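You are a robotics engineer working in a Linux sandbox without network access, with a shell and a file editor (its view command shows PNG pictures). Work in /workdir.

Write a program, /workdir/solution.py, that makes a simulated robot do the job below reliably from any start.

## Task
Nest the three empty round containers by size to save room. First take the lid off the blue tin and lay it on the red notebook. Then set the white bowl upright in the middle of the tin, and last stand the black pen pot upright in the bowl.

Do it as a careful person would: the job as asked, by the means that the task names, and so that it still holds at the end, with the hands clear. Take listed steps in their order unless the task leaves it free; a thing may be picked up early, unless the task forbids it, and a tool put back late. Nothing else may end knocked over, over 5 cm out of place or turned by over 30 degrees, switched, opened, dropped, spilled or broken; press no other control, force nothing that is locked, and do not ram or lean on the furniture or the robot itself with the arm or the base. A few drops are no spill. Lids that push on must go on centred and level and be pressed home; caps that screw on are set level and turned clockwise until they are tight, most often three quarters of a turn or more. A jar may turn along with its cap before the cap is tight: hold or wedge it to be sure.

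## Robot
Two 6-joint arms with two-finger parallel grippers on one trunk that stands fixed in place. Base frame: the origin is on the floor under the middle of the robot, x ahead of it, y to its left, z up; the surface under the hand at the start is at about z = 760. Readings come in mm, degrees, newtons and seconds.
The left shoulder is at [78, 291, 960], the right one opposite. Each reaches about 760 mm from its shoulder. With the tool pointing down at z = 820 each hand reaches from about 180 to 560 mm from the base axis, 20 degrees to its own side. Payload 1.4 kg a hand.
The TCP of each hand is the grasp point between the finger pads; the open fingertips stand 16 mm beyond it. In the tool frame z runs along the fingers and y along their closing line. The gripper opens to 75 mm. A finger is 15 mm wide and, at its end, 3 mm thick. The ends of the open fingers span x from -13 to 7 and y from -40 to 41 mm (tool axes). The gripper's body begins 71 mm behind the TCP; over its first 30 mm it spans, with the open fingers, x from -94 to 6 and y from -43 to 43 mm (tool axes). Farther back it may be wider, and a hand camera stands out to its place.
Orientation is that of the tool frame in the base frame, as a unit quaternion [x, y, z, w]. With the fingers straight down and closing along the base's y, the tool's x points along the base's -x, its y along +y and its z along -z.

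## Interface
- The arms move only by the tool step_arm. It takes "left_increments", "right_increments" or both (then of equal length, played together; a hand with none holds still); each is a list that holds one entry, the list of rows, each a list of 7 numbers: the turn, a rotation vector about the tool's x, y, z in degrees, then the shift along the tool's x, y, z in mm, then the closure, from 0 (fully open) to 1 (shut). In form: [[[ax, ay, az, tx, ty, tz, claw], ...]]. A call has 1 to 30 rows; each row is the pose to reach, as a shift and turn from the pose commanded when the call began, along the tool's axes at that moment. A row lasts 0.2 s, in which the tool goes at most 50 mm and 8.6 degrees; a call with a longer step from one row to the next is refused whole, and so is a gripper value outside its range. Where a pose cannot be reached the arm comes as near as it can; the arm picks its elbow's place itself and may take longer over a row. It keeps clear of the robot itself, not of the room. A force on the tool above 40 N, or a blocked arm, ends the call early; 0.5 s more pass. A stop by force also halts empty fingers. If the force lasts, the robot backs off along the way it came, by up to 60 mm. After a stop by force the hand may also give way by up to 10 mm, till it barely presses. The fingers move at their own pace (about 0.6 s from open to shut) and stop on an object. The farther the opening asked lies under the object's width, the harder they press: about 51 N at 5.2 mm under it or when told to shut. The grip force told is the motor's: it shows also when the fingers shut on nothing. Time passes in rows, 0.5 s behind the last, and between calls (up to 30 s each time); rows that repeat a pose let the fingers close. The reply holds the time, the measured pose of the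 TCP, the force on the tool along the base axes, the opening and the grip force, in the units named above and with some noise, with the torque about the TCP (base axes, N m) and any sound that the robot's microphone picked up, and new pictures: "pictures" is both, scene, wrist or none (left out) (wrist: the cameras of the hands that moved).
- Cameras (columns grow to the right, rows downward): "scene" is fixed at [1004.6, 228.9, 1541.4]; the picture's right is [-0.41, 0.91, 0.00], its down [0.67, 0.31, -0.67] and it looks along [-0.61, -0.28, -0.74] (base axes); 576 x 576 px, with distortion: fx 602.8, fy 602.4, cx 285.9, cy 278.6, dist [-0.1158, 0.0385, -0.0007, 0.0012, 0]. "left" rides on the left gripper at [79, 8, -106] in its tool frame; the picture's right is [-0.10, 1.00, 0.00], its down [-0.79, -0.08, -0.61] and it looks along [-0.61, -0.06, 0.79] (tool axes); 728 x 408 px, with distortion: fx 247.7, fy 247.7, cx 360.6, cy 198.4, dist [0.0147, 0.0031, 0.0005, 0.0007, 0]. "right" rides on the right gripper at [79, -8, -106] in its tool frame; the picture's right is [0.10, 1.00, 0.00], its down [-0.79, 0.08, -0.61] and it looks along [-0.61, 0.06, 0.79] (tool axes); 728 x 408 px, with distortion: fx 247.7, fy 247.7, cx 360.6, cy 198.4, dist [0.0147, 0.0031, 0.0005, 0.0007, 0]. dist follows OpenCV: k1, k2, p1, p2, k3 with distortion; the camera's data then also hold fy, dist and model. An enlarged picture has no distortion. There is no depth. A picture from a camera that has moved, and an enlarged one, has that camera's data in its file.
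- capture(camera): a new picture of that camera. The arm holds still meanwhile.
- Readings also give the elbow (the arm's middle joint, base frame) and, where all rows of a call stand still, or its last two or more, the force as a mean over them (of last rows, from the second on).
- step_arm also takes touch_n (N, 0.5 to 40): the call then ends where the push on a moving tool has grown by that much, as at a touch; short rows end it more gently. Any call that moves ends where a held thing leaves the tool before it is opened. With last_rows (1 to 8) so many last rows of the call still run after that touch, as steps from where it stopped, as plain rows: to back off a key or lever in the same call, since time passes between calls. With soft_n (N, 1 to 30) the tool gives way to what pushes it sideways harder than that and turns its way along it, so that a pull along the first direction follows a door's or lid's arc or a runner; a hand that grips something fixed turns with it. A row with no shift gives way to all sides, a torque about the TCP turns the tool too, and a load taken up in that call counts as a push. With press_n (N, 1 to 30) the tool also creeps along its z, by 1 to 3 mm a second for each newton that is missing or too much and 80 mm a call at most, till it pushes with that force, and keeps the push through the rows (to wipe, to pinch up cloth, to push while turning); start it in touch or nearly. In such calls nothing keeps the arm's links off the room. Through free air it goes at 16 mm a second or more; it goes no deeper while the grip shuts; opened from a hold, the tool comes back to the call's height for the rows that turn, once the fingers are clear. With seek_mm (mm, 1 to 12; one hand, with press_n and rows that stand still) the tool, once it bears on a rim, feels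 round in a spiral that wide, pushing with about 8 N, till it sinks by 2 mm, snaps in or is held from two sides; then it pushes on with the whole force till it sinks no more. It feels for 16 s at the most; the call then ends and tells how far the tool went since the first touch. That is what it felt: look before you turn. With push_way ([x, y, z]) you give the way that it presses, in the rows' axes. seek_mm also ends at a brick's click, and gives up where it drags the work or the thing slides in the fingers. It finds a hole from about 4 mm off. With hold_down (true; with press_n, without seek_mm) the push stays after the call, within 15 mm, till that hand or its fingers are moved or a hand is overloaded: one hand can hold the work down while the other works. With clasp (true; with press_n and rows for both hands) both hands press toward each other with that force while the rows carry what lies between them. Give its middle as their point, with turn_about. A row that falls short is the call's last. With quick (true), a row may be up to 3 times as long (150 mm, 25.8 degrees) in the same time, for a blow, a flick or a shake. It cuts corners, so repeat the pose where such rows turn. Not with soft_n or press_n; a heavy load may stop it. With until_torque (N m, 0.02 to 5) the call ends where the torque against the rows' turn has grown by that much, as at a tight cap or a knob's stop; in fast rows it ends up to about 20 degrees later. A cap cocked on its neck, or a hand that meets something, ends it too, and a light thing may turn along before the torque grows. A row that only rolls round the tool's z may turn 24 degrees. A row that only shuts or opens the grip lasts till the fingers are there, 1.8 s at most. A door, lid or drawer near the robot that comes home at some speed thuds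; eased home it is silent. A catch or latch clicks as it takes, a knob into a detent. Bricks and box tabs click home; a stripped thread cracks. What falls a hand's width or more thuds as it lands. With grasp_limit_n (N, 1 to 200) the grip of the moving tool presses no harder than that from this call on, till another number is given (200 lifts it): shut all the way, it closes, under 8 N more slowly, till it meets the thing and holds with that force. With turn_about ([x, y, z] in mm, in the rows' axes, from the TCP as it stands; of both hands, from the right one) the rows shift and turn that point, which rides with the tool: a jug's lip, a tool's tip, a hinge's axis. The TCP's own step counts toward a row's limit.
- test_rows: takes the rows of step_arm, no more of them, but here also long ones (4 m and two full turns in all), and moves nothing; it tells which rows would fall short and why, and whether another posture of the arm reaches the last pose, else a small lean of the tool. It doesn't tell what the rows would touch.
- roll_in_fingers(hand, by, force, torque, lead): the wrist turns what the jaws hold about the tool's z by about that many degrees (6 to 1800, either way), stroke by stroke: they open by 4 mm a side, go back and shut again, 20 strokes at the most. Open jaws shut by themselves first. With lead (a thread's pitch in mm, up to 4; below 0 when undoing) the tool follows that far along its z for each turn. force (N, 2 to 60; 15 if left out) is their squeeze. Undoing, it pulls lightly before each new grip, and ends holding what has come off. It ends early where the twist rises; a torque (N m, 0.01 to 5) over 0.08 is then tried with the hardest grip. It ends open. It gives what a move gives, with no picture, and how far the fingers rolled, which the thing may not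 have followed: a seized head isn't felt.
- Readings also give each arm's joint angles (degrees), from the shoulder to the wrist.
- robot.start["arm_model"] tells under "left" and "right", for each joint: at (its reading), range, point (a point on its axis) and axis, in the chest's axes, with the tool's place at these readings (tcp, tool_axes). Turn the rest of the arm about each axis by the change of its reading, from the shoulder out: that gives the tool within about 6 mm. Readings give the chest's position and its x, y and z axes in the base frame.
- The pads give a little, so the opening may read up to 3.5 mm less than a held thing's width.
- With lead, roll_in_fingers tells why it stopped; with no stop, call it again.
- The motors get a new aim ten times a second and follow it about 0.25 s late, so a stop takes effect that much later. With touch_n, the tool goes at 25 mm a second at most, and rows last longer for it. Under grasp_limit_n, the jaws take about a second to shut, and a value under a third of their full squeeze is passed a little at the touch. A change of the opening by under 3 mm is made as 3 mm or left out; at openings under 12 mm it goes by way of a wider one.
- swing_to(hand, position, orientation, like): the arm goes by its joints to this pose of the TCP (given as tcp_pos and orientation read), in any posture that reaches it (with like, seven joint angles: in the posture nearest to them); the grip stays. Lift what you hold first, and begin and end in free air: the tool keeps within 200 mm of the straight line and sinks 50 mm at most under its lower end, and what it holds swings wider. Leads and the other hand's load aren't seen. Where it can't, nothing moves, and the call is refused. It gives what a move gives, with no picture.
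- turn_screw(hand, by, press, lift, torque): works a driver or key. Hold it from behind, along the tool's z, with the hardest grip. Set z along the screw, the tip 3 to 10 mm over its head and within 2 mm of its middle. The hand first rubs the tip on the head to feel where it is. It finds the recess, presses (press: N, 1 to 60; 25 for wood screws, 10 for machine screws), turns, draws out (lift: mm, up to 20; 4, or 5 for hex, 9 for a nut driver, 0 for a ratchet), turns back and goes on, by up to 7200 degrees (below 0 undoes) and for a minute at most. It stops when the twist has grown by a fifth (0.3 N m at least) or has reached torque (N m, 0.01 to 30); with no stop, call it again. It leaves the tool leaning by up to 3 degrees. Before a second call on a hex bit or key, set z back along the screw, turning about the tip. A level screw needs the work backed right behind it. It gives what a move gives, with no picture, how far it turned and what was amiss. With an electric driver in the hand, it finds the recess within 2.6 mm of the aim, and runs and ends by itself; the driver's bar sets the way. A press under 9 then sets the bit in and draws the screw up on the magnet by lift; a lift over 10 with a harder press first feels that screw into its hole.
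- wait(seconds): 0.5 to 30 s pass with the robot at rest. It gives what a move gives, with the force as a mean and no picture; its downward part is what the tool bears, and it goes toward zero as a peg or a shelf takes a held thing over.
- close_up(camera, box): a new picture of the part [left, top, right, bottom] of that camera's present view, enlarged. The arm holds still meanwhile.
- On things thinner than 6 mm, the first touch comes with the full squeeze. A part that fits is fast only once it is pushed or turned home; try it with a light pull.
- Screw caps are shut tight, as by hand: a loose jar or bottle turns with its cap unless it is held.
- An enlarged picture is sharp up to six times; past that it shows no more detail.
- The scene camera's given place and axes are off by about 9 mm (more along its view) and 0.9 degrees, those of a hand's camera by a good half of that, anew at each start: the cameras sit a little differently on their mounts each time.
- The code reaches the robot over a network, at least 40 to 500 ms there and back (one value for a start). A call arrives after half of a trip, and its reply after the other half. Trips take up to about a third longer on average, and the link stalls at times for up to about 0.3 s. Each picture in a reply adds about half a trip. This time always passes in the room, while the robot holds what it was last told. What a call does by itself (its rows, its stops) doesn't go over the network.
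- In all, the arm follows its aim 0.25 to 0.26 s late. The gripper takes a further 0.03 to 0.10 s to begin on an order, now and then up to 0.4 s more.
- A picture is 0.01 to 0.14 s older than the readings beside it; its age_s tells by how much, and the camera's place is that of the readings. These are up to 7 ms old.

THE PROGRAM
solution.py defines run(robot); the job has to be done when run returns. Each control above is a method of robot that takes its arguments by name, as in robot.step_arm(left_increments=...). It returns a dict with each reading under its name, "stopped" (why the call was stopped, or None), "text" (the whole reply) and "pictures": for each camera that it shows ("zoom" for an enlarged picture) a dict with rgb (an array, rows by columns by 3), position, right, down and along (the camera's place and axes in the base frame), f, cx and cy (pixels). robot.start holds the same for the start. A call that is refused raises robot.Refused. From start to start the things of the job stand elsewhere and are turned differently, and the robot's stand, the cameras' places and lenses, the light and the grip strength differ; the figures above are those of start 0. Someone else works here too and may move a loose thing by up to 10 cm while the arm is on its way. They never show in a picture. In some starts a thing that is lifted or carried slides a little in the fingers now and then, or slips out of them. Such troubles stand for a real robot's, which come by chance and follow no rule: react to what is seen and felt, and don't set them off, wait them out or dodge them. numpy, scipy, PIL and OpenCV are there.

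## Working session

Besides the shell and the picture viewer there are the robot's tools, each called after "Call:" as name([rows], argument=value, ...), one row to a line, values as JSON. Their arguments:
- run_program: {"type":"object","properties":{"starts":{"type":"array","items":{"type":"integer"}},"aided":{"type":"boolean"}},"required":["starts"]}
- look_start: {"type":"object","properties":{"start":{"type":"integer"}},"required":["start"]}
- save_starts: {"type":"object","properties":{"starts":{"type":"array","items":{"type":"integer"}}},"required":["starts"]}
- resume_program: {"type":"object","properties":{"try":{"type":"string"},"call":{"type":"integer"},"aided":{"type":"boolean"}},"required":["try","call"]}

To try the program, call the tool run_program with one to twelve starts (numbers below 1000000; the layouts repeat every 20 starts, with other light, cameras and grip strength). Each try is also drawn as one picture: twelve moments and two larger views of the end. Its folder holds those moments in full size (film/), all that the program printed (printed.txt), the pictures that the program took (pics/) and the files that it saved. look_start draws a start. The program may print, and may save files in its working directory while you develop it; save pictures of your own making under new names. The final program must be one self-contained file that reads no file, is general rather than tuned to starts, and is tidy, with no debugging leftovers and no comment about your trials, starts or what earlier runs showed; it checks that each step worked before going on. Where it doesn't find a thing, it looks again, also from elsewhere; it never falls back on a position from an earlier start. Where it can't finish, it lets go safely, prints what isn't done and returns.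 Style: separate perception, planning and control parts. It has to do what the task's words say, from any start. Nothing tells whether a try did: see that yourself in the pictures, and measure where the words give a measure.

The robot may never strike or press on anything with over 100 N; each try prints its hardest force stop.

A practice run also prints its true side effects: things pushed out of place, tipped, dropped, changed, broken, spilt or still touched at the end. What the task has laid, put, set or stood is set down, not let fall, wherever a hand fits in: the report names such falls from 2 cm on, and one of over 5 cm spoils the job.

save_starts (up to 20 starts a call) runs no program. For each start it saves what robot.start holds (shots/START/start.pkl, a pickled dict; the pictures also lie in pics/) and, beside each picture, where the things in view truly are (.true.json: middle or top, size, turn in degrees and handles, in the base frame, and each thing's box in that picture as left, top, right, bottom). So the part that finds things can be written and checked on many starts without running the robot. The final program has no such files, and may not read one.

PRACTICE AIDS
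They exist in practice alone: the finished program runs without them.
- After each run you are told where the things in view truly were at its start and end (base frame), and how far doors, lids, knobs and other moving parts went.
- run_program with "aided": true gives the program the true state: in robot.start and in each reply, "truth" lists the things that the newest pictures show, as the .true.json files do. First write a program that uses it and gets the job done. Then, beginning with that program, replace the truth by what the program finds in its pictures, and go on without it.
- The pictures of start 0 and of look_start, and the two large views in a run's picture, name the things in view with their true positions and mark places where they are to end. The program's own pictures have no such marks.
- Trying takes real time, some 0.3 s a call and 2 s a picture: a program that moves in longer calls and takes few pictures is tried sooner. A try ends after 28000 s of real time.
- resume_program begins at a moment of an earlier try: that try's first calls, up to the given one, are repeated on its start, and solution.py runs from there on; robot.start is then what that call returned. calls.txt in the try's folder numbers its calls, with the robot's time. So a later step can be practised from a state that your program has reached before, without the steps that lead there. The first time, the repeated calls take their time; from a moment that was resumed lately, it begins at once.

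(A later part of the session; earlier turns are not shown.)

```bash
cd /workdir && cat src/b_perc.py
```

```text
# ======================================================================================
# Perception
# ======================================================================================

class View:
    """A picture, its camera (moved by the correction) and what is known to stand in its way."""

    def __init__(self, picture, correction=np.eye(4)):
        self.axes = np.array([picture[name] for name in ("right", "down", "along")], float) @ correction[:3, :3].T
        self.origin = transform(correction, np.array([picture["position"]], float))[0]
        self.focal = np.array([picture["f"], picture.get("fy", picture["f"])], float)
        self.centre = np.array([picture["cx"], picture["cy"]], float)
        self.distortion = np.asarray(picture.get("dist", np.zeros(5)), float)
        self.rgb = np.asarray(picture["rgb"])[..., :3].astype(np.float32)
        self.lab = cv2.cvtColor(self.rgb / 255.0, cv2.COLOR_RGB2Lab) * np.float32([1.0, 1.5, 1.5])
        self.size = np.array(self.rgb.shape[1::-1])
        self.free = np.zeros(self.rgb.shape[:2], np.uint8)
        self.free[3:-3, 3:-3] = 1
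        self.things = {}

    def flat(self, points):
        local = (points - self.origin) @ self.axes.T
        return np.clip(local[..., :2] / np.maximum(local[..., 2:], 1.0), -3.0, 3.0)

    def project(self, points):
        x, y = np.moveaxis(self.flat(points), -1, 0)
        k1, k2, p1, p2, k3 = self.distortion
        square = x * x + y * y
        gain = 1 + square * (k1 + square * (k2 + square * k3))
        bent = np.stack([x * gain + 2 * p1 * x * y + p2 * (square + 2 * x * x),
                         y * gain + p1 * (square + 2 * y * y) + 2 * p2 * x * y], -1)
        return bent * self.focal + self.centre

    def scale(self, points):
        """Pixels to the millimetre at those points."""
        return self.focal[0] / np.maximum((points - self.origin) @ self.axes[2], 1.0)

    def cells(self, points):
        """The rows and columns at which the points appear, kept within the picture."""
        column, row = np.moveaxis(np.clip(np.rint(self.project(points)), 0, self.size - 1).astype(int), -1, 0)
        return row, column

    def sample(self, pixels):
        pixels = pixels.astype(np.float32)
        return cv2.remap(self.lab, pixels[..., 0], pixels[..., 1], cv2.INTER_LINEAR, borderMode=cv2.BORDER_REPLICATE)

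    def hide_hull(self, points, border):
        hull = cv2.convexHull(np.rint(self.project(points)).astype(np.int32))
        cv2.fillConvexPoly(self.free, hull, 0)
        cv2.polylines(self.free, [hull], True, 0, border)

    def hide_balls(self, centres, radii):
        for pixel, radius in zip(self.project(centres), radii * self.scale(centres)):
            cv2.circle(self.free, (int(pixel[0]), int(pixel[1])), int(min(radius, 2000)), 0, -1)

    def behind(self, points, profile, pose, skip, thickness):
        """Which points a round wall hides, leaving out the first skip mm of each line of sight."""
        sights = self.origin - points
        reaches = np.minimum(np.arange(skip, 240.0, 2 * thickness), length(sights)[:, None])
        local = transform(inverse(pose), points[:, None] + unit(sights)[:, None] * reaches[..., None])
        section = np.stack([length(local[..., :2]), local[..., 2]], -1)
        hidden = np.zeros(len(points), bool)
        for first, last in zip(np.array(profile[:-1], float), np.array(profile[1:], float)):
            share = np.clip((section - first) @ (last - first) / length(last - first) ** 2, 0.0, 1.0)
            hidden |= (length(section - first - share[..., None] * (last - first)) < thickness).any(1)
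        return hidden

    def sees(self, points, on=None):
        """Which points, on that thing, neither the robot nor another thing hides."""
        seen = self.free[self.cells(points)] > 0
        for thing, pose in self.things.items():
            if thing is not NOTEBOOK and (on is None or thing.name != on.name):
                sights = unit(self.origin - points)
                close = seen & (length(np.cross(thing.middle(pose) - points, sights)) < 115.0)
                seen[close] = ~self.behind(points[close], thing.wall, pose, 5.0, 2.5)
        return seen

    def noise(self, point):
        """The covariance of a fitted position and axis there: range is the least sure."""
        sight = point - self.origin
        return linalg.block_diag(0.6 ** 2 * np.eye(3) + 0.007 ** 2 * np.outer(sight, sight), 0.7 ** 2 * np.eye(3))

    def box(self, points, border):
        """The part of the picture, in its own proportions, that holds the points."""
        pixels = np.clip(self.project(points), 0, self.size - 1)
        low, high = pixels.min(0), pixels.max(0)
        share = ((high - low + 2 * border * self.scale(points.mean(0))) / self.size).max()
        half = np.clip(share, 1 / 6, 1.0) * (self.size - 1) / 2
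        middle = np.clip((low + high) / 2, half, self.size - 1 - half)
        return [int(round(value)) for value in (*(middle - half), *(middle + half))]


@dataclass
class Edges:
    """A thing's edges as one view shows them, cut into short stretches of nine points each."""
    points: np.ndarray
    normals: np.ndarray
    outer: np.ndarray

    def __getitem__(self, chosen):
        return Edges(self.points[chosen], self.normals[chosen], self.outer[chosen])

    def __len__(self):
        return len(self.points)

    @property
    def middles(self):
        return self.points[:, 4]


def solid_outline(profile, pose, view):
    points = transform(pose, revolve(profile, 120).reshape(-1, 3))
    hull = cv2.convexHull(view.flat(points).astype(np.float32) * 1000, returnPoints=False)[:, 0]
    return points[np.r_[hull, hull[0]]]


def ring_outlines(section, pose, view):
    """The two closed curves along which lines of sight graze a ring."""
    section, eye = np.asarray(section), transform(inverse(pose), view.origin[None])[0]
    points = revolve(section, 120)
    sights = section - np.c_[unit(points[:, 0, :2]) @ eye[:2], np.full(len(points), eye[2])][:, None]
    mean = sights.mean(1, keepdims=True)
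    angles = np.arctan2(mean[..., 0] * sights[..., 1] - mean[..., 1] * sights[..., 0], np.sum(mean * sights, -1))
    around = np.r_[np.arange(len(points)), 0]
    return [transform(pose, points[around, pick[around]]) for pick in (angles.argmax(1), angles.argmin(1))]


def tube_flanks(radius, low, high, pose, view):
    eye = transform(inverse(pose), view.origin[None])[0]
    if length(eye[:2]) < 1.5 * radius:
        return []
    angles = np.arctan2(eye[1], eye[0]) + np.array([-1, 1]) * np.arccos(radius / length(eye[:2]))
    return [transform(pose, np.array([(radius * np.cos(angle), radius * np.sin(angle), z) for z in (low, high)]))
            for angle in angles]


def stretches(curve, view, stretch):
    """Cut a curve into stretches of about so many pixels; the normals point outward."""
    run = np.r_[0.0, np.cumsum(length(np.diff(view.project(curve), axis=0)) + 1e-6)]
    count = int(np.clip(run[-1] / stretch + 0.5, 6 if len(curve) > 2 else 1, 110))
    at = (np.arange(count * 9) + 0.5) / (count * 9) * run[-1]
    points = np.stack([np.interp(at, run, column) for column in curve.T], -1)
    pixels = view.project(points)
    normals = unit(ndimage.uniform_filter1d(np.gradient(pixels, axis=0), 3, axis=0))[:, ::-1] * (1, -1)
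    normals *= 1.0 if np.sum(normals * (pixels - pixels.mean(0))) >= 0 else -1.0
    return points.reshape(count, 9, 3), normals.reshape(count, 9, 2)


def edges_of(thing, pose, view, stretch=16.0):
    curves = [solid_outline(profile, pose, view) for profile in thing.solids]
    for section in thing.rings:
        curves += ring_outlines(section, pose, view)[bool(thing.solids):]
    for tube in thing.tubes:
        curves += tube_flanks(*tube, pose, view)
    curves += [transform(pose, line[index:index + 2]) for line in thing.lines for index in range(len(line) - 1)]
    points, normals = zip(*(stretches(curve, view, stretch) for curve in curves))
    outer = np.arange(sum(map(len, points))) < len(points[0]) * bool(thing.solids)
    edges = Edges(np.vstack(points), np.vstack(normals), outer)
    for section in thing.rings:
        (inner, low), (outside, high) = np.min(section, 0), np.max(section, 0)
        wall = [((inner + outside) / 2, z) for z in (low, high)]
        edges = edges[~view.behind(edges.middles, wall, pose, 12.0, 1.2)]
    return edges


INWARD_CHANGE = {"white": np.array([1.0, 0.0, 0.0]), "blue": np.array([0.0, 0.0, -1.0]), "grey": np.zeros(3)}


def edge_strength(view, edges, colour, reach, blur):
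    """For each stretch, how much of an edge there is at each offset along its normal."""
    step = max(0.5, blur / 2)
    offsets = step * np.arange(-np.ceil((reach + 3 * blur) / step), np.ceil((reach + 3 * blur) / step) + 1)
    pixels = view.project(edges.points)[..., None, :] + edges.normals[..., None, :] * offsets[:, None]
    strips = view.sample(pixels.reshape(-1, len(offsets), 2)).reshape(*pixels.shape[:3], 3).mean(1)
    change = -2.5 * blur / step * ndimage.gaussian_filter1d(strips, blur / step, axis=1, order=1, mode="nearest")
    expected = INWARD_CHANGE[colour]
    agrees = np.where(edges.outer[:, None] & expected.any(), 0.55 + 0.45 * np.tanh(4 * unit(change) @ expected), 1.0)
    return offsets, np.log1p(length(change) * agrees ** 2 / 2.0)


def nudged(thing, pose, change):
    """The pose shifted, and turned about the middle of the thing's rim, by six numbers."""
    return moved(pose @ pose_of(thing.rim * Z) @ turn(change[3:]) @ pose_of(-thing.rim * Z), change[:3])


def edge_motion(view, edges, thing, pose):
    """How far, in pixels along its normal, each stretch moves with each of the six numbers."""
    here = view.project(edges.middles)
    steps = [nudged(thing, pose, 0.1 * step) @ inverse(pose) for step in np.eye(6)]
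    return np.stack([10 * np.sum((view.project(transform(step, edges.middles)) - here) * edges.normals[:, 4], -1)
                     for step in steps], -1)


def best_change(offsets, strength, motion, stiffness, drift, reach):
    """The change that lays most stretches on edges: a narrowing random search."""
    random = np.random.default_rng(0)
    rows = np.arange(len(motion))
    shape = np.linalg.cholesky(np.linalg.inv(motion.T @ motion / len(motion) / (reach / 4) ** 2 + stiffness))
    mean = best = np.zeros(motion.shape[1])
    for _ in range(6):
        trials = np.vstack([best, mean + random.standard_normal((400, len(mean))) @ shape.T])
        at = np.clip((trials @ motion.T - offsets[0]) / (offsets[1] - offsets[0]), 0, len(offsets) - 1.001)
        index = at.astype(int)
        found = strength[rows, index] * (1 - at + index) + strength[rows, index + 1] * (at - index)
        away = trials + drift
        order = np.argsort(0.01 * np.sum(away @ stiffness * away, -1) - found.mean(1))
        best, elite = trials[order[0]], trials[order[:30]]
        mean = (elite.mean(0) + best) / 2
        shape = np.linalg.cholesky(np.cov(elite.T) + 0.05 * shape @ shape.T)
    return best


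def nearest_peaks(offsets, strength, reach):
    """For each stretch the offset of its strongest edge nearby, and whether that edge stands out."""
    peak = (strength[:, 1:-1] >= strength[:, :-2]) & (strength[:, 1:-1] > strength[:, 2:])
    peak &= np.abs(offsets[1:-1]) <= reach
    index = np.argmax(np.where(peak, strength[:, 1:-1], 0.0), 1) + 1
    before, top, after = (strength[np.arange(len(index)), index + step] for step in (-1, 0, 1))
    between = (after - before) / np.maximum(4 * top - 2 * (before + after), 1e-6)
    return offsets[index] + (offsets[1] - offsets[0]) * between, peak.any(1) & (top > np.median(strength, 1) + 0.3)


@dataclass
class Sighting:
    """A fitted pose, the share of its edges in view and how well the picture bears them out."""
    pose: np.ndarray
    seen: float = 0.0
    support: float = 0.0
    score: float = 0.0
    stands: bool = False

    def __bool__(self):
        return bool(self.seen > 0.25 and self.support > 0.55 and self.score > 0.4)

    @property
    def merit(self):
        return bool(self), self.score * np.sqrt(self.seen)


def fit(view, thing, pose, expected, spread, reach=12.0):
    """Lay the thing's edges on those of the picture, starting from pose, within reach pixels.

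    spread tells how far it may lie from expected: mm sideways, mm in height and degrees.
    """
    stiffness = np.diag(1.0 / np.repeat(spread, (2, 1, 3)) ** 2)
    for window, blur in ((reach, reach / 6), (reach / 2, reach / 10), (4.0, 1.0), (3.0, 1.0)):
        every = edges_of(thing, pose, view)
        edges = every[view.sees(every.middles, thing) & view.free[view.cells(every.points)].all(1)]
        if len(edges) < 10:
            return Sighting(pose)
        offsets, strength = edge_strength(view, edges, thing.colour, max(window, 8.0), max(blur, 1.0))
        motion = edge_motion(view, edges, thing, pose)
        drift = np.r_[thing.middle(pose) - thing.middle(expected), turn_vector(inverse(expected) @ pose)]
        before, pose = pose, nudged(thing, pose, best_change(offsets, strength, motion, stiffness, drift, window))
    found, clear = nearest_peaks(offsets, strength, 2.0)
    weights = clear.astype(float)
    for _ in range(4):
        change = np.linalg.solve((motion.T * weights) @ motion + stiffness, (motion.T * weights) @ found - stiffness @ drift)
        weights = clear / (1 + ((found - motion @ change) / 0.7) ** 2)
    return Sighting(nudged(thing, before, change), len(edges) / len(every),
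                    np.mean(clear & (np.abs(found - motion @ change) < 1.3)),
                    np.mean(strength[:, len(offsets) // 2] - strength.mean(1)))


class EdgeMap:
    """Edge strength by direction, made tolerant, for trying a thing at many places at once."""

    DIRECTIONS = 12

    def __init__(self, view, tolerance):
        self.view, blur = view, max(0.7, tolerance / 2.5)
        smooth = cv2.GaussianBlur(view.lab, (0, 0), blur)
        across, down = (cv2.Sobel(smooth, cv2.CV_32F, *order, scale=blur / 8) for order in ((1, 0), (0, 1)))
        squares = [cv2.transform(a * b, np.ones((1, 3))) for a, b in ((across, across), (across, down), (down, down))]
        maps = np.array([np.log1p(np.sqrt(np.abs(cv2.transform(cv2.merge(squares), np.array([[c * c, 2 * c * s, s * s]])))))
                         for c, s in revolve([(1.0, 0.0)], 2 * self.DIRECTIONS)[:self.DIRECTIONS, 0, :2]])
        maps = np.clip(maps - np.roll(maps, self.DIRECTIONS // 2, 0), 0.0, 0.7)
        maps = [cv2.GaussianBlur(layer, (0, 0), 0.6 * tolerance) for layer in maps]
        around = (int(7 * tolerance) * 2 + 1,) * 2
        self.maps = np.array([(layer - 0.7 * cv2.blur(layer, around)) * view.free for layer in maps])

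    def scores(self, thing, pose, shifts):
        """How well the thing's edges meet the picture's at each shift of the pose."""
        edges = edges_of(thing, pose, self.view, 8.0)
        edges = edges[:: len(edges) // 120 + 1]
        angles = np.arctan2(edges.normals[:, 4, 1], edges.normals[:, 4, 0])
        layers = np.rint(angles / np.pi * self.DIRECTIONS).astype(int) % self.DIRECTIONS
        return self.maps[(layers, *self.view.cells(edges.middles + shifts[:, None]))].mean(1)


def grid(half_widths, steps):
    axes = [step * np.arange(-np.ceil(half / step), np.ceil(half / step) + 1)
            for half, step in zip(half_widths, np.broadcast_to(steps, 3))]
    return np.stack(np.meshgrid(*axes, indexing="ij"), -1).reshape(-1, 3)


def best_apart(points, scores, count, apart):
    """The indices of the best scores whose points lie apart from each other."""
    scores, chosen = scores.copy(), []
    while len(chosen) < count and np.isfinite(scores).any():
        chosen.append(int(np.argmax(scores)))
        scores[length(points - points[chosen[-1]]) < apart] = -np.inf
    return chosen


def locate(view, thing, expected, spread, tries=3):
    """Search for the thing within about three spreads of where it is expected."""
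    widths, sight = np.repeat(spread[:2], (2, 1)), thing.middle(expected) - view.origin
    scale = view.scale(thing.middle(expected))
    step = max(widths.max() / 5.0, 2.5 / scale)
    across = unit(np.cross(sight, view.axes[1]))
    frame = np.array([across, np.cross(unit(sight), across), unit(sight)])
    steps = step * np.array([1.0, 1.0, max(1.0, length(sight) / max(thing.wall)[0] / 1.5)])
    if widths.min() < widths.max() / 2:
        frame, steps = np.eye(3), np.array([step, step, 2 * step])
    shifts = grid(2.5 * length(frame * widths), steps) @ frame
    shifts = shifts[length(shifts / widths) < 3.0]
    scores = EdgeMap(view, step * scale).scores(thing, expected, shifts)
    starts = [shifts[index] for index in best_apart(shifts @ frame.T / steps, scores, tries, 2.5)]
    return max((fit(view, thing, moved(expected, shift), expected, spread, max(8.0, 2.5 * step * scale))
                for shift in starts + [np.zeros(3)]), key=lambda sighting: sighting.merit)


TABLE_MIDDLE, TABLE_REACH = np.array([540.0, 0.0, 0.0]), (420.0, 720.0, 0.0)


def has_its_colour(view, thing, pose):
    """Whether enough, or little enough, of the thing is blue: that tells its round look-alikes apart."""
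    patch = np.zeros_like(view.free)
    cv2.fillConvexPoly(patch, cv2.convexHull(np.c_[view.cells(thing.surface(pose))[::-1]].astype(np.int32)), 1)
    blueness = -view.lab[(patch & view.free) > 0][:, 2]
    if len(blueness) == 0:
        return False
    if thing.colour == "blue":
        return np.percentile(blueness, 95) > (14.0 if thing is TIN else 30.0)
    return np.percentile(blueness, 70) < 32.0


def cuts_through(shape, pose, poses):
    """Whether a shape standing there would cut through one of its look-alikes."""
    return shape is not POT and any(
        14.0 < level_distance(pose, poses[other]) < 90.0 and place(poses[other])[2] < TABLE_Z + 20.0
        for other in (LID, TIN, BOWL) if other in poses)


def stood_on(floor, view, thing, sighting, leeway):
    """The sighting slid along the line of sight onto the floor, if the thing all but stands there."""
    sight = thing.middle(sighting.pose) - view.origin
    slide = sight * (floor - place(sighting.pose)[2]) / min(sight[2], -1.0)
    if length(slide) > 18.0 * leeway or lean(sighting.pose) > 10.0:
        return sighting
    pose = moved(sighting.pose, slide)
    if lean(pose) < 3.0 * leeway:
        pose = pose_of(thing.middle(pose) - thing.rim * Z)
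    return replace(sighting, pose=pose, stands=True)


def postures(thing, tilts):
    """The thing leaning by those angles every way round, with its lowest point on the table."""
    poses = [turn(Z, heading) @ turn(X, tilt) for tilt in tilts
             for heading in np.linspace(0, 360, int(22 * np.sin(np.radians(tilt))) + 1, endpoint=False)]
    return [moved(pose, (*-thing.middle(pose)[:2], standing_height(thing) - thing.surface(pose)[:, 2].min()))
            for pose in poses]


def search_table(view, thing, attitudes, middle=TABLE_MIDDLE, reach=TABLE_REACH, count=3):
    """Poses that the picture may show: the attitudes, shifted over that part of the table."""
    edge_map = EdgeMap(view, max(2.0, 3.0 * view.scale(middle + TABLE_Z * Z)))
    tile, poses, scores = grid((60.0, 60.0, 0.0), 4.0), [], []
    for attitude in attitudes:
        for centre in grid(reach, 120.0) + middle:
            pose = moved(attitude, centre)
            if view.free[view.cells(thing.middle(pose) + tile)].any():
                tile_scores = edge_map.scores(thing, pose, tile)
                for index in best_apart(tile, tile_scores, 2, 30.0):
                    poses.append(moved(pose, tile[index]))
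                    scores.append(tile_scores[index])
    poses = np.reshape(poses, (-1, 4, 4))
    best = best_apart(np.c_[thing.middle(poses), 80.0 * poses[:, :3, 2]], np.array(scores), 4 * count, 25.0)
    return [pose for pose in poses[best] if has_its_colour(view, thing, pose)][:count]


def locate_notebook(view, expected=None):
    """The pose of the middle of the notebook's cover, from a map of what is red at its height."""
    cell = 4.0
    middle, reach = (TABLE_MIDDLE, TABLE_REACH) if expected is None else (place(expected), (260.0, 260.0, 0.0))
    points = grid(reach, cell) + (*middle[:2], NOTEBOOK_TOP)
    shape = (2 * int(np.ceil(reach[0] / cell)) + 1, -1)
    redness = np.clip((view.lab[view.cells(points)][:, 1] - np.median(view.lab[..., 1]) - 17.0) / 5.0, -1.0, 1.0)
    redness = (redness * view.sees(points)).reshape(shape).astype(np.float32)
    offsets = grid((150.0, 150.0, 0.0), cell)
    headings = turn(Z, np.arange(0.0, 180.0, 4.0))
    scores = []
    for heading in headings:
        inside = (NOTEBOOK_SIZE / 2 - np.abs(offsets @ heading[:3, :2])).min(1)
        kernel = np.clip(inside / cell + 0.5, 0.0, 1.0).reshape(int(np.sqrt(len(offsets))), -1)
        scores.append(cv2.filter2D(redness, -1, kernel / kernel.sum(), borderType=cv2.BORDER_CONSTANT).ravel())
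    scores = np.array(scores)
    if expected is not None:
        scores -= 0.02 * (1.0 - np.exp(-length(points - place(expected)) / 25.0))
    heading, index = np.unravel_index(np.argmax(scores), scores.shape)
    return moved(headings[heading], points[index]) if scores[heading, index] > 0.12 else None


def locate_held(view, thing, tool, hold):
    """Find a thing in the hand, which may have turned between the finger pads."""
    unturned = locate(view, thing, tool @ hold, (3.0, 3.0, 3.0))
    if unturned and unturned.support > 0.7:
        return unturned
    turned = max((locate(view, thing, tool @ turn(Y, angle) @ hold, (4.0, 4.0, 5.0)) for angle in (-21, -8, 8, 21)),
                 key=lambda sighting: sighting.merit)
    return unturned if unturned and turned.score < 1.2 * unturned.score else turned


def fit_fingers(view, tool, opening):
    """Where the picture shows the tool, going by the outline of its fingertips."""
    fingers = Thing("fingers", ((opening / 2, 0.0),), lines=both_fingers(FINGER_EDGE, opening))
    return locate(view, fingers, tool, (5.0, 5.0, 0.4))


def levelling(view, standing):
    """The likeliest correction of a camera that makes the things stand upright on the table."""
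    along = view.axes[2]
    doubt = np.zeros((6, 6))
    doubt[:3, :3], doubt[3:, 3:] = 5.0 ** 2 * np.eye(3) + 12.0 ** 2 * np.outer(along, along), 0.6 ** 2 * np.eye(3)
    rows, misses = [], []
    for thing, pose in standing.items():
        lever = np.radians(np.cross(thing.middle(pose) - view.origin, Z))
        tilt = np.degrees(np.cross(pose[:3, 2], Z))
        rows += [np.r_[Z, lever] / 1.5, np.r_[0, 0, 0, X] / 0.6, np.r_[0, 0, 0, Y] / 0.6]
        misses += [(standing_height(thing) + thing.rim - thing.middle(pose)[2]) / 1.5, tilt[0] / 0.6, tilt[1] / 0.6]
    rows = np.reshape(rows, (-1, 6))
    change = np.linalg.solve(rows.T @ rows + inverse(doubt), rows.T @ misses)
    return pose_of(view.origin + change[:3]) @ turn(change[3:]) @ pose_of(-view.origin)
```

```bash
cd /workdir && cat src/b_z_eyes.py src/c_kin.py
```

```text
class Eyes:
    """Takes the pictures and keeps track of where the things are."""

    STANDING, LOOSE, UNSURE = (8.0, 3.0, 1.0), (9.0, 9.0, 4.0), (14.0, 14.0, 3.5)
    PALM = np.array([(x, y, z) for x in (7.0, -94.0) for y in (-50.0, 50.0) for z in (-65.0, -100.0)])

    def __init__(self, robot, arms):
        self.robot, self.arms = robot, arms
        self.poses, self.missing, self.mounts = {}, [], {}
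        self.correction, self.levelled = np.eye(4), False
        for arm in arms.values():
            self._calibrate(arm, robot.start["pictures"][arm.hand])

    def _calibrate(self, arm, picture):
        """Learn from the fingertips how the hand's camera sits on its mount."""
        sighting = fit_fingers(View(picture), arm.reading, arm.width)
        if sighting.support > 0.8:
            self.mounts[arm.hand] = inverse(arm.reading) @ sighting.pose

    def wrist(self, arm):
        picture = self.robot.capture(camera=arm.hand)["pictures"][arm.hand]
        if arm.hand not in self.mounts and arm.width > 35.0:
            self._calibrate(arm, picture)
        view = View(picture, arm.pose @ inverse(arm.reading @ self.mounts.get(arm.hand, np.eye(4))))
        for part in (*both_fingers(np.vstack([FINGER_EDGE, FINGER_BASE]), arm.width), self.PALM):
            view.hide_hull(transform(arm.pose, part), 7)
        view.things = self.poses
        return view

    def _scene_camera(self):
        return View(self.robot.start["pictures"]["scene"], self.correction)

    def scene(self, around=None, border=30.0):
        """The scene camera's view, enlarged around the points if there are any."""
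        if around is None:
            picture = self.robot.capture(camera="scene")["pictures"]["scene"]
        else:
            picture = self.robot.close_up(camera="scene", box=self._scene_camera().box(around, border))["pictures"]["zoom"]
        view = View(picture, self.correction)
        for arm in self.arms.values():
            view.hide_balls(*arm_balls(arm.kinematics, arm.pose))
        view.things = self.poses
        return view

    def looks(self, thing):
        """The shape to look for: while the lid is on the tin, the two show one outline."""
        seated = LID not in self.poses or length(place(self.poses[LID]) - place(self.poses[TIN]) - LID_SEAT * Z) < 5.0
        return SEATED_LID if seated and thing in (LID, TIN) else thing

    def _known(self, shape):
        return self.poses.get(LID if shape is SEATED_LID else shape)

    def _note(self, shape, pose):
        if shape is SEATED_LID:
            self.poses[TIN] = pose @ pose_of(-LID_SEAT * Z)
        self.poses[LID if shape is SEATED_LID else shape] = pose

    def _level(self, shapes):
        """Correct the scene camera's pose by the things that it shows standing on the table."""
        standing = {shape: self._known(shape) for shape in shapes if lean(self._known(shape)) < 5.0}
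        self.correction, self.levelled = levelling(self._scene_camera(), standing), True
        for shape in shapes:
            sighting = Sighting(self.correction @ self._known(shape))
            self._note(shape, stood_on(standing_height(shape), self._scene_camera(), shape, sighting, 1.0).pose)

    def _see(self, shape, guess, spread, view=None, leeway=1.0):
        """The shape near the guess, in the view or else in an enlarged one of the scene."""
        view = view or self.scene(shape.surface(guess))
        sighting = locate(view, shape, guess, spread)
        if not sighting or lean(sighting.pose) > shape.most_lean + 12.0 or not has_its_colour(view, shape, sighting.pose):
            return Sighting(guess)
        if not self.levelled:
            return sighting
        on_seat = is_over_its_seat(shape, sighting.pose, self.poses)
        floor = place(self.poses[SEATS[shape]])[2] + SEAT_HEIGHTS[shape] if on_seat else standing_height(shape)
        return stood_on(floor, view, shape, sighting, leeway)

    def _leaning(self, shape):
        """The likeliest pose of the shape if it leans on something near where it was last."""
        middle = shape.middle(self.poses[shape]) * (1.0, 1.0, 0.0)
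        view = self.scene(np.array([middle + (TABLE_Z + 45.0) * Z]), 190.0)
        attitudes = [moved(pose, 15.0 * Z) for pose in postures(shape, np.arange(0.0, shape.most_lean + 1.0, 15.0))]
        sightings = [fit(view, shape, guess, guess, (20.0, 20.0, 10.0), 20.0)
                     for guess in search_table(view, shape, attitudes, middle, (0.0, 0.0, 0.0), 10)]
        sightings = [sighting for sighting in sightings if lean(sighting.pose) < shape.most_lean + 12.0]
        return [sighting.pose for sighting in sorted(sightings, key=lambda sighting: sighting.merit)[-2:]]

    def confirm(self, shape, spread=LOOSE, view=None):
        """Whether the scene camera shows the shape standing where it was."""
        if shape is NOTEBOOK or self._known(shape) is None:
            return False
        sighting = self._see(shape, self._known(shape), spread, view)
        if sighting.stands:
            self._note(shape, sighting.pose)
        return sighting.stands

    def search(self, shape, view, enlarge=True):
        """Look for the shape all over the table; enlarge takes a closer look at each guess."""
        if shape is NOTEBOOK:
            pose = locate_notebook(view, self.poses.get(NOTEBOOK))
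        else:
            guesses = search_table(view, shape, postures(shape, [0.0]))
            if shape in self.poses and shape.most_lean == 90.0:
                guesses += search_table(view, shape, postures(shape, [90.0]), count=4)
            if shape in self.poses and shape.most_lean > 0.0 and enlarge:
                guesses += [self.poses[shape]] + self._leaning(shape)
            sightings = [self._see(shape, guess, self.UNSURE, *(() if enlarge else (view, 3.0))) for guess in guesses]
            others = {thing: pose for thing, pose in self.poses.items() if self.looks(thing) not in self.missing}
            best = max((one for one in sightings if not (one.stands and cuts_through(shape, one.pose, others))),
                       key=lambda sighting: sighting.merit, default=None)
            pose = best.pose if best else None
        if pose is not None:
            self.missing = [other for other in self.missing if other is not shape]
            self._note(shape, pose)

    def survey(self, things):
        """Look for the things, first where they were; what the scene camera doesn't show counts as missing."""
        shapes = list(dict.fromkeys(self.looks(thing) for thing in things))
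        self.missing = [shape for shape in shapes if not self.confirm(shape)]
        view = self.scene()
        for shape in self.missing:
            self.search(shape, view)
        if not self.levelled:
            self._level([shape for shape in shapes if shape not in (NOTEBOOK, *self.missing)])
            self.search(NOTEBOOK, self.scene())

# ======================================================================================
# Planning
# ======================================================================================

class Kinematics:
    """One arm: base yaw, three pitch joints, wrist yaw and wrist roll.

    error is what the readings miss, as far as it is known: six joint angles and a shift.
    doubt is its covariance. The compliance of the joints is in degrees to the newton metre.
    """

    SHOULDER, UPPER_ARM, FOREARM, WRIST = 20.0, 264.0, (245.0, 0.0, 60.0), 74.0
    TOOL, SPAN = (166.35, 0.0, -44.0), 514.0
    LOW = np.array([-140.0, -86.0, 22.0, -87.0, -87.0, -117.0])
    HIGH = np.array([140.0, 116.0, 173.0, 87.0, 87.0, 117.0])
    COMPLIANCE = np.array([0.5, 0.5, 0.6, 5.7, 5.2, 4.8])
    DOUBT = np.diag([0.6, 0.9, 0.9, 2.0, 2.0, 1.5, 7.0, 7.0, 3.0]) ** 2

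    def __init__(self, hand, start):
        self.hand = hand
        axis_x, axis_y, _ = start["arm_model"][hand]["point"][0]
        self.base = np.asarray(start["chest position"], float) + (axis_x, axis_y, 0.0)
        self.error, self.doubt = np.zeros(9), self.DOUBT

    def forget(self):
        self.error, self.doubt = np.zeros(9), self.DOUBT

    def frames(self, joints):
        """The frames of the elbow, the forearm's end, the wrist's centre and the tool."""
        q = np.moveaxis(np.asarray(joints, float) + self.error[:6], -1, 0)
        shoulder = pose_of(self.base + self.error[6:]) @ turn(Z, q[0]) @ pose_of(self.SHOULDER * X) @ turn(Y, q[1])
        elbow = shoulder @ pose_of(self.UPPER_ARM * Z) @ turn(Y, q[2] - 90.0)
        forearm = elbow @ pose_of(self.FOREARM) @ turn(Y, q[3])
        wrist = forearm @ pose_of(self.WRIST * X) @ turn(Z, q[4])
        return elbow, forearm, wrist, wrist @ turn(X, q[5]) @ pose_of(self.TOOL) @ turn(Y, 90.0)

    def pose(self, joints):
        return self.frames(joints)[-1]

    def _wrist(self, pose):
        """The yaw, the wrist's pitch, yaw and roll, and how far out and up the forearm has to end."""
        centre = place(pose) - self.TOOL[0] * pose[..., :3, 2] + self.TOOL[2] * pose[..., :3, 0]
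        x, y, z = np.moveaxis(centre - self.base - self.error[6:], -1, 0)
        yaw = np.arctan2(y, x)
        local = turn(Z, -np.degrees(yaw)) @ pose
        along, across = local[..., :3, 2], local[..., :3, 1]
        swing = np.arcsin(np.clip(along[..., 1], -1.0, 1.0))
        pitch = np.arctan2(-along[..., 2], along[..., 0])
        level = np.stack([-np.sin(swing) * np.cos(pitch), np.cos(swing), np.sin(swing) * np.sin(pitch)], -1)
        roll = np.arctan2(np.sum(np.cross(level, across) * along, -1), np.sum(level * across, -1))
        return (yaw, pitch, swing, roll,
                np.hypot(x, y) - self.SHOULDER - self.WRIST * np.cos(pitch), z + self.WRIST * np.sin(pitch))

    def joints(self, pose):
        """The elbow-up solution; a pose out of reach gives a straight elbow."""
        yaw, pitch, swing, roll, out, up = self._wrist(pose)
        upper, lower = self.UPPER_ARM, length(self.FOREARM)
        bend = np.arccos(np.clip((out ** 2 + up ** 2 - upper ** 2 - lower ** 2) / (2 * upper * lower), -1, 1))
        shoulder = np.arctan2(out, up) - np.arctan2(lower * np.sin(bend), upper + lower * np.cos(bend))
        elbow = bend + np.arctan2(self.FOREARM[2], self.FOREARM[0])
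        angles = np.stack([yaw, shoulder, elbow, pitch - shoulder - elbow + np.pi / 2, swing, roll], -1)
        return np.degrees(angles) - self.error[:6]

    def slack(self, pose):
        """How many degrees the tightest joint stays off its limit; 1.5 mm of reach count as one."""
        joints = self.joints(pose)
        stretch = (self.SPAN - np.hypot(*self._wrist(pose)[4:])) / 1.5
        return np.minimum(np.minimum(joints - self.LOW, self.HIGH - joints).min(-1), stretch)

    def drawn_in(self, pose):
        """The pose, drawn level toward the shoulder as far as it takes to reach it."""
        yaw, _, _, _, out, up = self._wrist(pose)
        beyond = np.maximum(out - np.sqrt(np.maximum((self.SPAN - 1.0) ** 2 - up ** 2, 0.0)), 0.0)
        return moved(pose, -beyond[..., None] * turn(Z, np.degrees(yaw))[..., :3, 0])

    def sag(self, joints, newtons, point):
        """How far a weight at that point of the tool frame bends each joint."""
        heights = transform(self.pose(joints + np.eye(7, 6)), point[None])[:, 0, 2]
        return -self.COMPLIANCE * newtons * np.degrees(heights[:6] - heights[6]) / 1000.0

    def rest(self):
        """A high, folded pose to the arm's own side."""
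        return self.pose([np.sign(self.base[1]) * 35.0, 3.0, 92.0, 78.0, 0.0, 0.0])

    def outlooks(self):
        """High poses from which the hand's camera sees much of the table."""
        return self.pose([(np.sign(self.base[1]) * yaw, 32.0, 62.0, 80.0, 0.0, 0.0) for yaw in (5.0, -25.0)])

    def learn(self, joints, thing, relative, pose, noise, afresh):
        """Kalman update by a thing that has the known pose and is posed so relative to the tool."""
        def miss(error):
            self.error = error
            here = self.pose(joints) @ relative
            return np.r_[thing.middle(here) - thing.middle(pose), np.degrees(here[:3, 2] - pose[:3, 2])]

        error, doubt = self.error, self.DOUBT if afresh else self.doubt + 0.01 * self.DOUBT
        missing = miss(error)
        slopes = np.stack([10 * (miss(error + 0.1 * step) - missing) for step in np.eye(9)], -1)
        gain = doubt @ slopes.T @ inverse(slopes @ doubt @ slopes.T + noise)
        self.error, self.doubt = error - gain @ missing, doubt - gain @ slopes @ doubt
```

```bash
cd /workdir && cat src/d_plan.py src/e_ctrl.py
```

```text
FINGER_OUTLINE = np.array([(7.0, -70.0), (7.0, 16.0), (-6.0, 16.0), (-50.0, -36.0)])
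FINGER_BALLS = np.array([(x, side * y, z, radius) for side in (-1, 1) for x, y, z, radius in (
    (0, 18, 9, 9), (-8, 20, -14, 16), (-14, 26, -45, 22), (-45, 26, -52, 20), (-76, 28, -67, 19))], float)
BODY_BALLS = np.array([(-17, -22, -82, 26), (-17, 22, -82, 26), (-71, -22, -82, 26), (-71, 22, -82, 26),
                       (-44, 0, -115, 38), (-44, 0, -160, 40),
                       (10, 0, -122, 12), (35, 0, -121, 12), (60, 0, -120, 14), (86, 0, -115, 24)], float)
TOOL_BALLS = np.vstack([FINGER_BALLS, BODY_BALLS])
FINGERS_DOWN = turn(Y, 180.0)


def carried_balls(thing, hold):
    """Small balls, in the tool frame, over the surface of a held thing."""
    points = thing.surface(hold)
    return np.c_[points, np.full(len(points), 3.0)]


def arm_balls(kinematics, tool):
    """Balls, in the base frame, that cover an arm from its elbow to its fingertips."""
    elbow, forearm, wrist, _ = kinematics.frames(kinematics.joints(tool))
    links = [place(elbow) + share * (place(forearm) - place(elbow)) for share in np.linspace(0, 1, 7)]
    links += [place(wrist), place(wrist) + 55.0 * wrist[..., :3, 2]]
    centres = np.concatenate([transform(tool, TOOL_BALLS[:, :3]), np.stack(links, -2)], -2)
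    return centres, np.r_[TOOL_BALLS[:, 3], np.full(len(links), 45.0)]


class Obstacles:
    """The table, the robot's own stand and the things, each as a footprint with a top."""

    PLATE_FRONT, PLATE_SIDE, PLATE_TOP = 186.0, 432.0, 877.0
    COLUMNS = [(60.0, y, 55.0, 1400.0) for y in (-300.0, 0.0, 300.0)]

    def __init__(self, poses):
        discs = list(self.COLUMNS)
        for thing, pose in poses.items():
            points = thing.surface(pose)
            middle = (points[:, :2].min(0) + points[:, :2].max(0)) / 2
            discs.append((*middle, length(points[:, :2] - middle).max(), points[:, 2].max()))
        self.discs = np.array(discs)
        self.tops = np.r_[self.discs[:, 3], self.PLATE_TOP, TABLE_Z]

    def gaps(self, points):
        """The level distances from the points to each footprint; the table's comes last."""
        discs = np.maximum(length(points[..., None, :2] - self.discs[:, :2]) - self.discs[:, 2], 0.0)
        plate = np.hypot(np.maximum(points[..., 0] - self.PLATE_FRONT, 0.0),
                         np.maximum(np.abs(points[..., 1]) - self.PLATE_SIDE, 0.0))[..., None]
        return np.concatenate([discs, plate, np.zeros_like(plate)], -1)

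    def clearance(self, tools, balls):
        points = transform(tools, balls[:, :3])
        above = np.maximum(points[..., 2:] - self.tops, 0.0)
        return (np.hypot(self.gaps(points), above) - balls[:, 3:]).min((-1, -2))

    def lift(self, tools, balls, margin):
        """How far each tool pose has to rise for the balls to pass with that margin."""
        points = transform(tools, balls[:, :3])
        margins = np.r_[np.full(len(self.discs), margin), margin / 3, margin]
        room = (balls[:, 3:] + margins) ** 2 - self.gaps(points) ** 2
        rise = self.tops + np.sqrt(np.maximum(room, 0.0)) - points[..., 2:]
        return np.where(room > 0, rise, 0.0).max((-1, -2)).clip(0.0)


@dataclass(frozen=True)
class Pinch:
    """Where a thing is taken: its wall or knob goes between the finger pads."""
    radius: float
    height: float
    flare: float
    depth: float
    flat_depth: float
    opening: float
    release: float
    tilts: tuple

    def tool(self, side, tilt):
        """The tool's pose in the thing's frame; tilt leans it about the closing line."""
        leaning = turn(Y, -tilt) @ FINGERS_DOWN
        steps = np.linspace(0, 1, 100)[:, None, None]
        edge = (FINGER_OUTLINE[:-1] + steps * np.diff(FINGER_OUTLINE, axis=0)).reshape(-1, 2)
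        ahead, _, up = transform(leaning, np.insert(edge, 1, 0.0, axis=1)).T
        depth = self.depth + (self.flat_depth - self.depth) * (tilt / 70.0) ** 2
        level = up.min() + depth
        span = ahead[up <= level]
        return (pose_of((0.0, side * self.radius, self.height)) @ turn(X, -side * self.flare)
                @ pose_of((-(span.min() + span.max()) / 2, 0.0, -level)) @ leaning)


PINCHES = {
    LID: Pinch(0.0, 30.5, 0.0, 10.0, 10.0, opening=50.0, release=42.0,
               tilts=(0, 8, 15, 22, 30, 40, 50, 60)),
    BOWL: Pinch(73.0, 67.0, 16.0, 18.0, 17.0, opening=45.0, release=22.0,
                tilts=(-20, -10, 0, 10, 20, 30, 37, 44, 51, 58, 65)),
    POT: Pinch(39.5, 96.5, 0.0, 20.0, 14.0, opening=40.0, release=26.0,
               tilts=(-30, -15, 0, 10, 20, 30, 35, 40, 45, 50, 55, 60, 64, 68, 72, 76)),
}


def goal_of(thing, poses):
    """Where the thing belongs, given where its seat is."""
    seat = poses[SEATS[thing]]
    if thing is LID:
        return pose_of(np.maximum(place(seat), (Obstacles.PLATE_FRONT + 102.0, -np.inf, NOTEBOOK_TOP)))
    return pose_of(place(seat) + SEAT_HEIGHTS[thing] * Z)


def is_in_place(thing, poses):
    pose, goal = poses[thing], goal_of(thing, poses)
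    return (level_distance(pose, goal) < (30.0 if thing is LID else 10.0)
            and abs(place(pose)[2] - place(goal)[2]) < 7.0 and lean(pose) < 6.0)


def apart_from(poses, pose):
    """The things other than those that stand at that pose, or under it."""
    return {thing: other for thing, other in poses.items() if level_distance(other, pose) > 45.0}


def spare_spots(thing, near, poses, ground):
    """Free places for the thing, first those near that pose and among points known to be on the table."""
    points = np.vstack([grid(TABLE_REACH, 25.0) + TABLE_MIDDLE, ground]) * (1.0, 1.0, 0.0) + TABLE_Z * Z
    points = points[Obstacles(without(poses, thing)).gaps(points)[:, :-1].min(1) > max(thing.wall)[0] + 15.0]
    hull = cv2.convexHull(np.float32(ground)[:, :2].copy())
    outside = np.array([max(-cv2.pointPolygonTest(hull, (float(x), float(y)), True), 0.0) for x, y, _ in points])
    return pose_of(points[np.argsort(length(points - place(near)) + 12.0 * outside)[:25]])


def standing_off(tool, up, back, axis=Z):
    """The tool drawn off a thing with that axis: up between the finger pads, and back."""
    closing = tool[..., :3, 1]
    return moved(tool, up * unit(axis - (closing @ axis)[..., None] * closing) - back * tool[..., :3, 2])


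@dataclass(frozen=True)
class Grasp:
    hand: str
    tool: np.ndarray
    cost: float

    def is_like(self, other):
        step = inverse(self.tool) @ other.tool
        return self.hand == other.hand and length(place(step)) < 15.0 and length(turn_vector(step)) < 10.0


class Planner:
    """Chooses hands, grasps and ways from the poses of the things."""

    HEADINGS = turn(Z, np.arange(0.0, 360.0, 7.5))
    NOD = pose_of((79.0, 0.0, -106.0)) @ turn(Y, 8.0) @ pose_of((-79.0, 0.0, 106.0))
    MARGIN = 32.0

    def __init__(self, start):
        self.arms = {hand: Kinematics(hand, start) for hand in HANDS}
        self.eye = np.asarray(start["pictures"]["scene"]["position"], float)

    @classmethod
    def stations(cls, tool, axis):
        """Where the hand stops to look on its way to a thing with that axis: from afar, and from close by."""
        return standing_off(tool, 40.0, 85.0, axis) @ cls.NOD, standing_off(tool, 36.0, 4.0, axis)

    def _strain(self, hand, tools, stations, thing, pose, poses, leeway=0.0):
        """The cost of working from these tool poses, by way of the stations; infinite where it can't be done."""
        arm = self.arms[hand]
        slack = arm.slack(np.stack([tools, *stations])).min(0)
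        clear = np.minimum(Obstacles(apart_from(poses, pose)).clearance(tools, FINGER_BALLS),
                           Obstacles(poses).clearance(tools, BODY_BALLS))
        touches = Obstacles(without(poses, thing)).clearance(tools, FINGER_BALLS) < -leeway
        joints = arm.joints(tools)
        cost = (6.0 * np.exp(-np.maximum(slack, 0.0) / 6.0) + 6.0 * np.exp(-np.maximum(clear, 0.0) / 10.0)
                + (joints[..., 4] / 70.0) ** 2 + 0.3 * (joints[..., 5] / 100.0) ** 2)
        return np.where((slack > 0.5) & (clear > 3.0 - leeway) & ~touches, cost, np.inf)

    def _hidden(self, hand, tools, points):
        """The share of the points that the arm would hide from the scene camera."""
        centres, radii = arm_balls(self.arms[hand], tools)
        offsets = centres - self.eye
        along = offsets @ unit(points - self.eye).T
        return (np.sum(offsets ** 2, -1)[..., None] - along ** 2 < radii[:, None] ** 2).any(-2).mean(-1)

    def _setting_down(self, hand, thing, tool, goal, poses, leeway=0.0):
        """The tool's poses with the thing at the goal, one for each heading, and their costs."""
        tools, others = goal @ self.HEADINGS @ tool, without(poses, thing)
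        entry = Obstacles(others).lift(goal, carried_balls(thing, np.eye(4)), self.MARGIN)
        cost = self._strain(hand, tools, [moved(tools, max(entry, 45.0) * Z)], thing, goal, others, leeway)
        rim = transform(goal, revolve([max(thing.wall)], 16)[:, 0])
        return tools, cost + 5.0 * self._hidden(hand, tools, rim) ** 2

    def grasps(self, thing, poses, goal):
        """Grasps that also serve for setting the thing down at the goal, the best first."""
        pinch, found = PINCHES[thing], []
        for hand, arm in self.arms.items():
            for side in (-1, 1) if pinch.radius else (1,):
                for tilt in pinch.tilts:
                    tool = pinch.tool(side, tilt)
                    picks = poses[thing] @ self.HEADINGS @ tool
                    stations = *self.stations(picks, poses[thing][:3, 2]), moved(picks, 30.0 * Z)
                    picking = self._strain(hand, picks, stations, thing, poses[thing], poses)
                    if not np.isfinite(picking).any():
                        continue
                    spots, setting = self._setting_down(hand, thing, tool, goal, poses)
                    travel = arm.joints(picks)[:, None, 3:] - arm.joints(spots)[None, :, 3:]
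                    cost = picking + (setting + (length(travel) / 100.0) ** 2).min(1)
                    best = int(np.argmin(cost))
                    if np.isfinite(cost[best]):
                        found.append(Grasp(hand, picks[best], cost[best] + (tilt / 30.0) ** 2))
        return sorted(found, key=lambda grasp: grasp.cost)

    def carry(self, hand, thing, hold, tool, goal, poses):
        """The way that takes a held thing from that tool pose to over the goal, or None."""
        arm = self.arms[hand]
        spots, cost = self._setting_down(hand, thing, inverse(hold), goal, poses, leeway=9.0)
        cost = cost + (length((arm.joints(spots) - arm.joints(tool))[:, 3:]) / 100.0) ** 2
        for index in np.argsort(cost)[:min(6, np.isfinite(cost).sum())]:
            way = self.route(hand, tool, spots[index], without(poses, thing), carried_balls(thing, hold))
            if way is not None:
                return way
        return None

    def route(self, hand, first, last, poses, load=None):
        """Tool poses from first to last, as high as it takes to pass over what is in the way."""
        arm, obstacles = self.arms[hand], Obstacles(poses)
        balls = TOOL_BALLS if load is None else np.vstack([TOOL_BALLS, load])
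        shares = np.linspace(0.0, 1.0, 41)
        straight = blend(first, last, shares)
        across = unit(np.cross(Z, place(last) - place(first)))
        arch = np.sin(np.pi * shares)[:, None] * across
        ways = [(moved(straight, bow * arch), abs(bow) / 5.0) for bow in (0, -50, 50, -100, 100)]
        start, end = arm.joints(first), arm.joints(last)
        ways.append((arm.pose(start + shares[:, None] * (end - start)), -10.0 if load is None else 60.0))
        least = min(arm.slack(first), arm.slack(last), 0.5) - 1.5
        best, best_cost = None, np.inf
        for way, cost in ways:
            run = np.r_[0.0, np.cumsum(np.maximum(length(np.diff(place(way), axis=0)), 2.0))]
            ramp, low = 0.7 * np.maximum(np.abs(run[:, None] - run) - 25.0, 0.0), way
            for _ in range(3):
                way = arm.drawn_in(moved(way, (obstacles.lift(way, balls, self.MARGIN) - ramp).max(1).clip(0.0)[:, None] * Z))
            detour = length(place(way) - place(low))
            cost += detour.mean() + 5.0 * level_distance(way, low).max()
            sound = (arm.slack(way).min() >= least and np.abs(np.diff(arm.joints(way), axis=0)).max() < 25.0
                     and detour.max() < 250.0 and obstacles.lift(way, balls, self.MARGIN / 2).max() < 3.0)
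            if sound and cost < best_cost:
                best, best_cost = way, cost
        return best


# ======================================================================================
# Control
# ======================================================================================

def eased(rows):
    """Shares of a way, one for each row, that start and end gently."""
    return (1 - np.cos(np.pi * np.arange(1, rows + 1) / rows)) / 2


class Arm:
    """Moves one arm along poses, making up for the sag and the friction of its soft joints."""

    FRICTION = np.array([0.16, 0.52, 0.4, 0.3, 0.28, 0.26])
    DOWNWARD = np.array([0.0, 1.0, 1.0, -1.0, 0.0, 0.0])
    FULL_OPENING = 75.0
    ROWS = 28

    def __init__(self, robot, kinematics):
        self.robot, self.kinematics, self.hand = robot, kinematics, kinematics.hand
        self.nominal = Kinematics(self.hand, robot.start)
        self._read(robot.start)
        self.aim, self.opening = self.reading, self.width
        self.way = np.zeros(6)
        self.bear()

    @property
    def pose(self):
        """Where the tool truly is, as far as that is known."""
        return self.kinematics.pose(self.joints)

    @property
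    def holds_something(self):
        return self.opening == 0.0 and 1.0 < self.width < 26.0

    def bear(self, newtons=0.0, point=np.zeros(3)):
        """From now on, reckon with that weight at that point of the tool frame."""
        self.burden, self.trim = (newtons, point), np.zeros(6)

    def _read(self, reply):
        self.reply = reply
        self.reading = pose_of(reply[f"{self.hand}_tcp_pos"],
                               Rotation.from_quat(reply[f"{self.hand}_orientation"]).as_matrix())
        self.joints = self.nominal.joints(self.reading)
        self.width = float(reply[f"{self.hand}_gripper_width"])

    def _aim_for(self, joints):
        """The pose to command for the joints to come to those angles."""
        return self.nominal.pose(joints + self.trim + self.way * self.FRICTION - self.nominal.sag(joints, *self.burden))

    def _paced(self, aims):
        """The same aims, with more between them where a step would be too long for one row."""
        paced, before = [], self.aim
        for aim in aims:
            step = inverse(before) @ aim
            count = int(max(length(place(step)) / 46.0, length(turn_vector(step)) / 8.0)) + 1
            paced += list(blend(before, aim, np.arange(1, count + 1) / count))
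            before = aim
        return paced

    def _send(self, aims):
        aims = self._paced(aims)
        closure = float(np.clip(1.0 - self.opening / self.FULL_OPENING, 0.0, 1.0))
        for part in np.array_split(aims, (len(aims) - 1) // self.ROWS + 1):
            steps = inverse(self.aim) @ part
            rows = np.c_[turn_vector(steps), place(steps), np.full(len(steps), closure)].tolist()
            try:
                self._read(self.robot.step_arm(**{f"{self.hand}_increments": [rows]}))
            except self.robot.Refused as refusal:
                raise Setback(f"a move of the {self.hand} arm was refused: {refusal}") from refusal
            self.aim = part[-1]
            due = self.nominal.pose(self.nominal.joints(self.aim) + self.nominal.sag(self.joints, *self.burden))
            if self.reply["stopped"] or length(place(self.reading) - place(due)) > 40.0:
                reason = self.reply["stopped"] or "it fell short"
                self._take_up_again()
                raise Setback(f"the {self.hand} arm stopped: {reason}")

    def _take_up_again(self):
        """After a stop the commanded pose is unknown: command the pose that was read."""
        self.bear(*self.burden if self.holds_something else ())
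        self.way = np.zeros(6)
        self.aim = self._aim_for(self.joints)
        try:
            self._read(self.robot.swing_to(
                hand=self.hand, position=place(self.aim).tolist(),
                orientation=Rotation.from_matrix(self.aim[:3, :3]).as_quat().tolist(),
                like=list(self.reply[f"{self.hand}_joint angles"])))
        except self.robot.Refused:
            self.aim = self.reading

    def _play(self, poses):
        joints = np.vstack([self.joints, self.kinematics.joints(self.kinematics.drawn_in(poses))])
        aims = []
        for before, after in zip(joints[:-1], joints[1:]):
            self.way = np.clip(self.way + (after - before) / 0.12, -1.0, 1.0)
            aims.append(self._aim_for(after))
        self._send(aims + aims[-1:])

    def _run_up(self, joints):
        """Come to those angles anew from a little above, since the joints stick and slip in small moves."""
        self.way = np.where(self.DOWNWARD, self.DOWNWARD, np.clip((joints - self.joints) / 0.12, -1.0, 1.0))
        above, aim = self._aim_for(joints - self.DOWNWARD * (0.8 + 2 * self.FRICTION)), self._aim_for(joints)
        self._send([*blend(self.aim, above, eased(4)), above, *blend(above, aim, eased(8))])
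        self.trim = np.clip(self.trim + 0.6 * (joints - self.joints), -1.2, 1.2)

    def follow(self, poses, speed=30.0):
        """Go through the poses, easing in and out; speed is the longest step of a row."""
        poses = np.concatenate([self.pose[None], np.reshape(poses, (-1, 4, 4))])
        steps = inverse(poses[:-1]) @ poses[1:]
        bends = np.abs(np.diff(self.kinematics.joints(poses), axis=0)).max(1)
        effort = np.max([length(place(steps)), 5.5 * length(turn_vector(steps)), 6.0 * bends], 0) / speed
        run = np.r_[0.0, np.cumsum(effort + 1e-6)]
        calls = int(run[-1] * np.pi / 2 / (self.ROWS - 4)) + 1
        shares = eased(int(run[-1] * np.pi / 2 / calls) + 2)
        for call in range(calls):
            at = np.interp((call + shares) / calls * run[-1], run, np.arange(len(run)))
            index = np.minimum(at.astype(int), len(steps) - 1)
            self._play(np.array([blend(poses[i], poses[i + 1], share) for i, share in zip(index, at - index)]))

    def distance_to(self, pose):
        """How far the tool is from the pose; a degree counts as 2 mm."""
        miss = inverse(pose) @ self.pose
        return max(length(place(miss)), 2.0 * length(turn_vector(miss)))

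    def settle(self, pose, speed, within):
        """Go to the pose and correct what the readings say is still missing."""
        pose = self.kinematics.drawn_in(pose)
        if self.distance_to(pose) > 7.0:
            self.follow(pose, speed)
        for _ in range(5):
            if self.distance_to(pose) > within:
                self._run_up(self.kinematics.joints(pose))

    def set_fingers(self, opening):
        self.opening = opening
        self._send([self.aim] * 4)

    def unload(self):
        """Let the load sink onto what is under it, so that nothing springs when the fingers open."""
        self.bear()
        self.way = np.zeros(6)
        for _ in range(4):
            before = self.reading
            self._send(blend(self.aim, before, [0.3, 0.7, 1.0, 1.0]))
            if length(place(self.reading) - place(before)) < 1.5:
                break

    def learn(self, thing, relative, known, noise, afresh=False):
        """Take in that a thing, seen so relative to the tool, has the known pose."""
        self.kinematics.learn(self.joints, thing, relative, known, noise, afresh)
```

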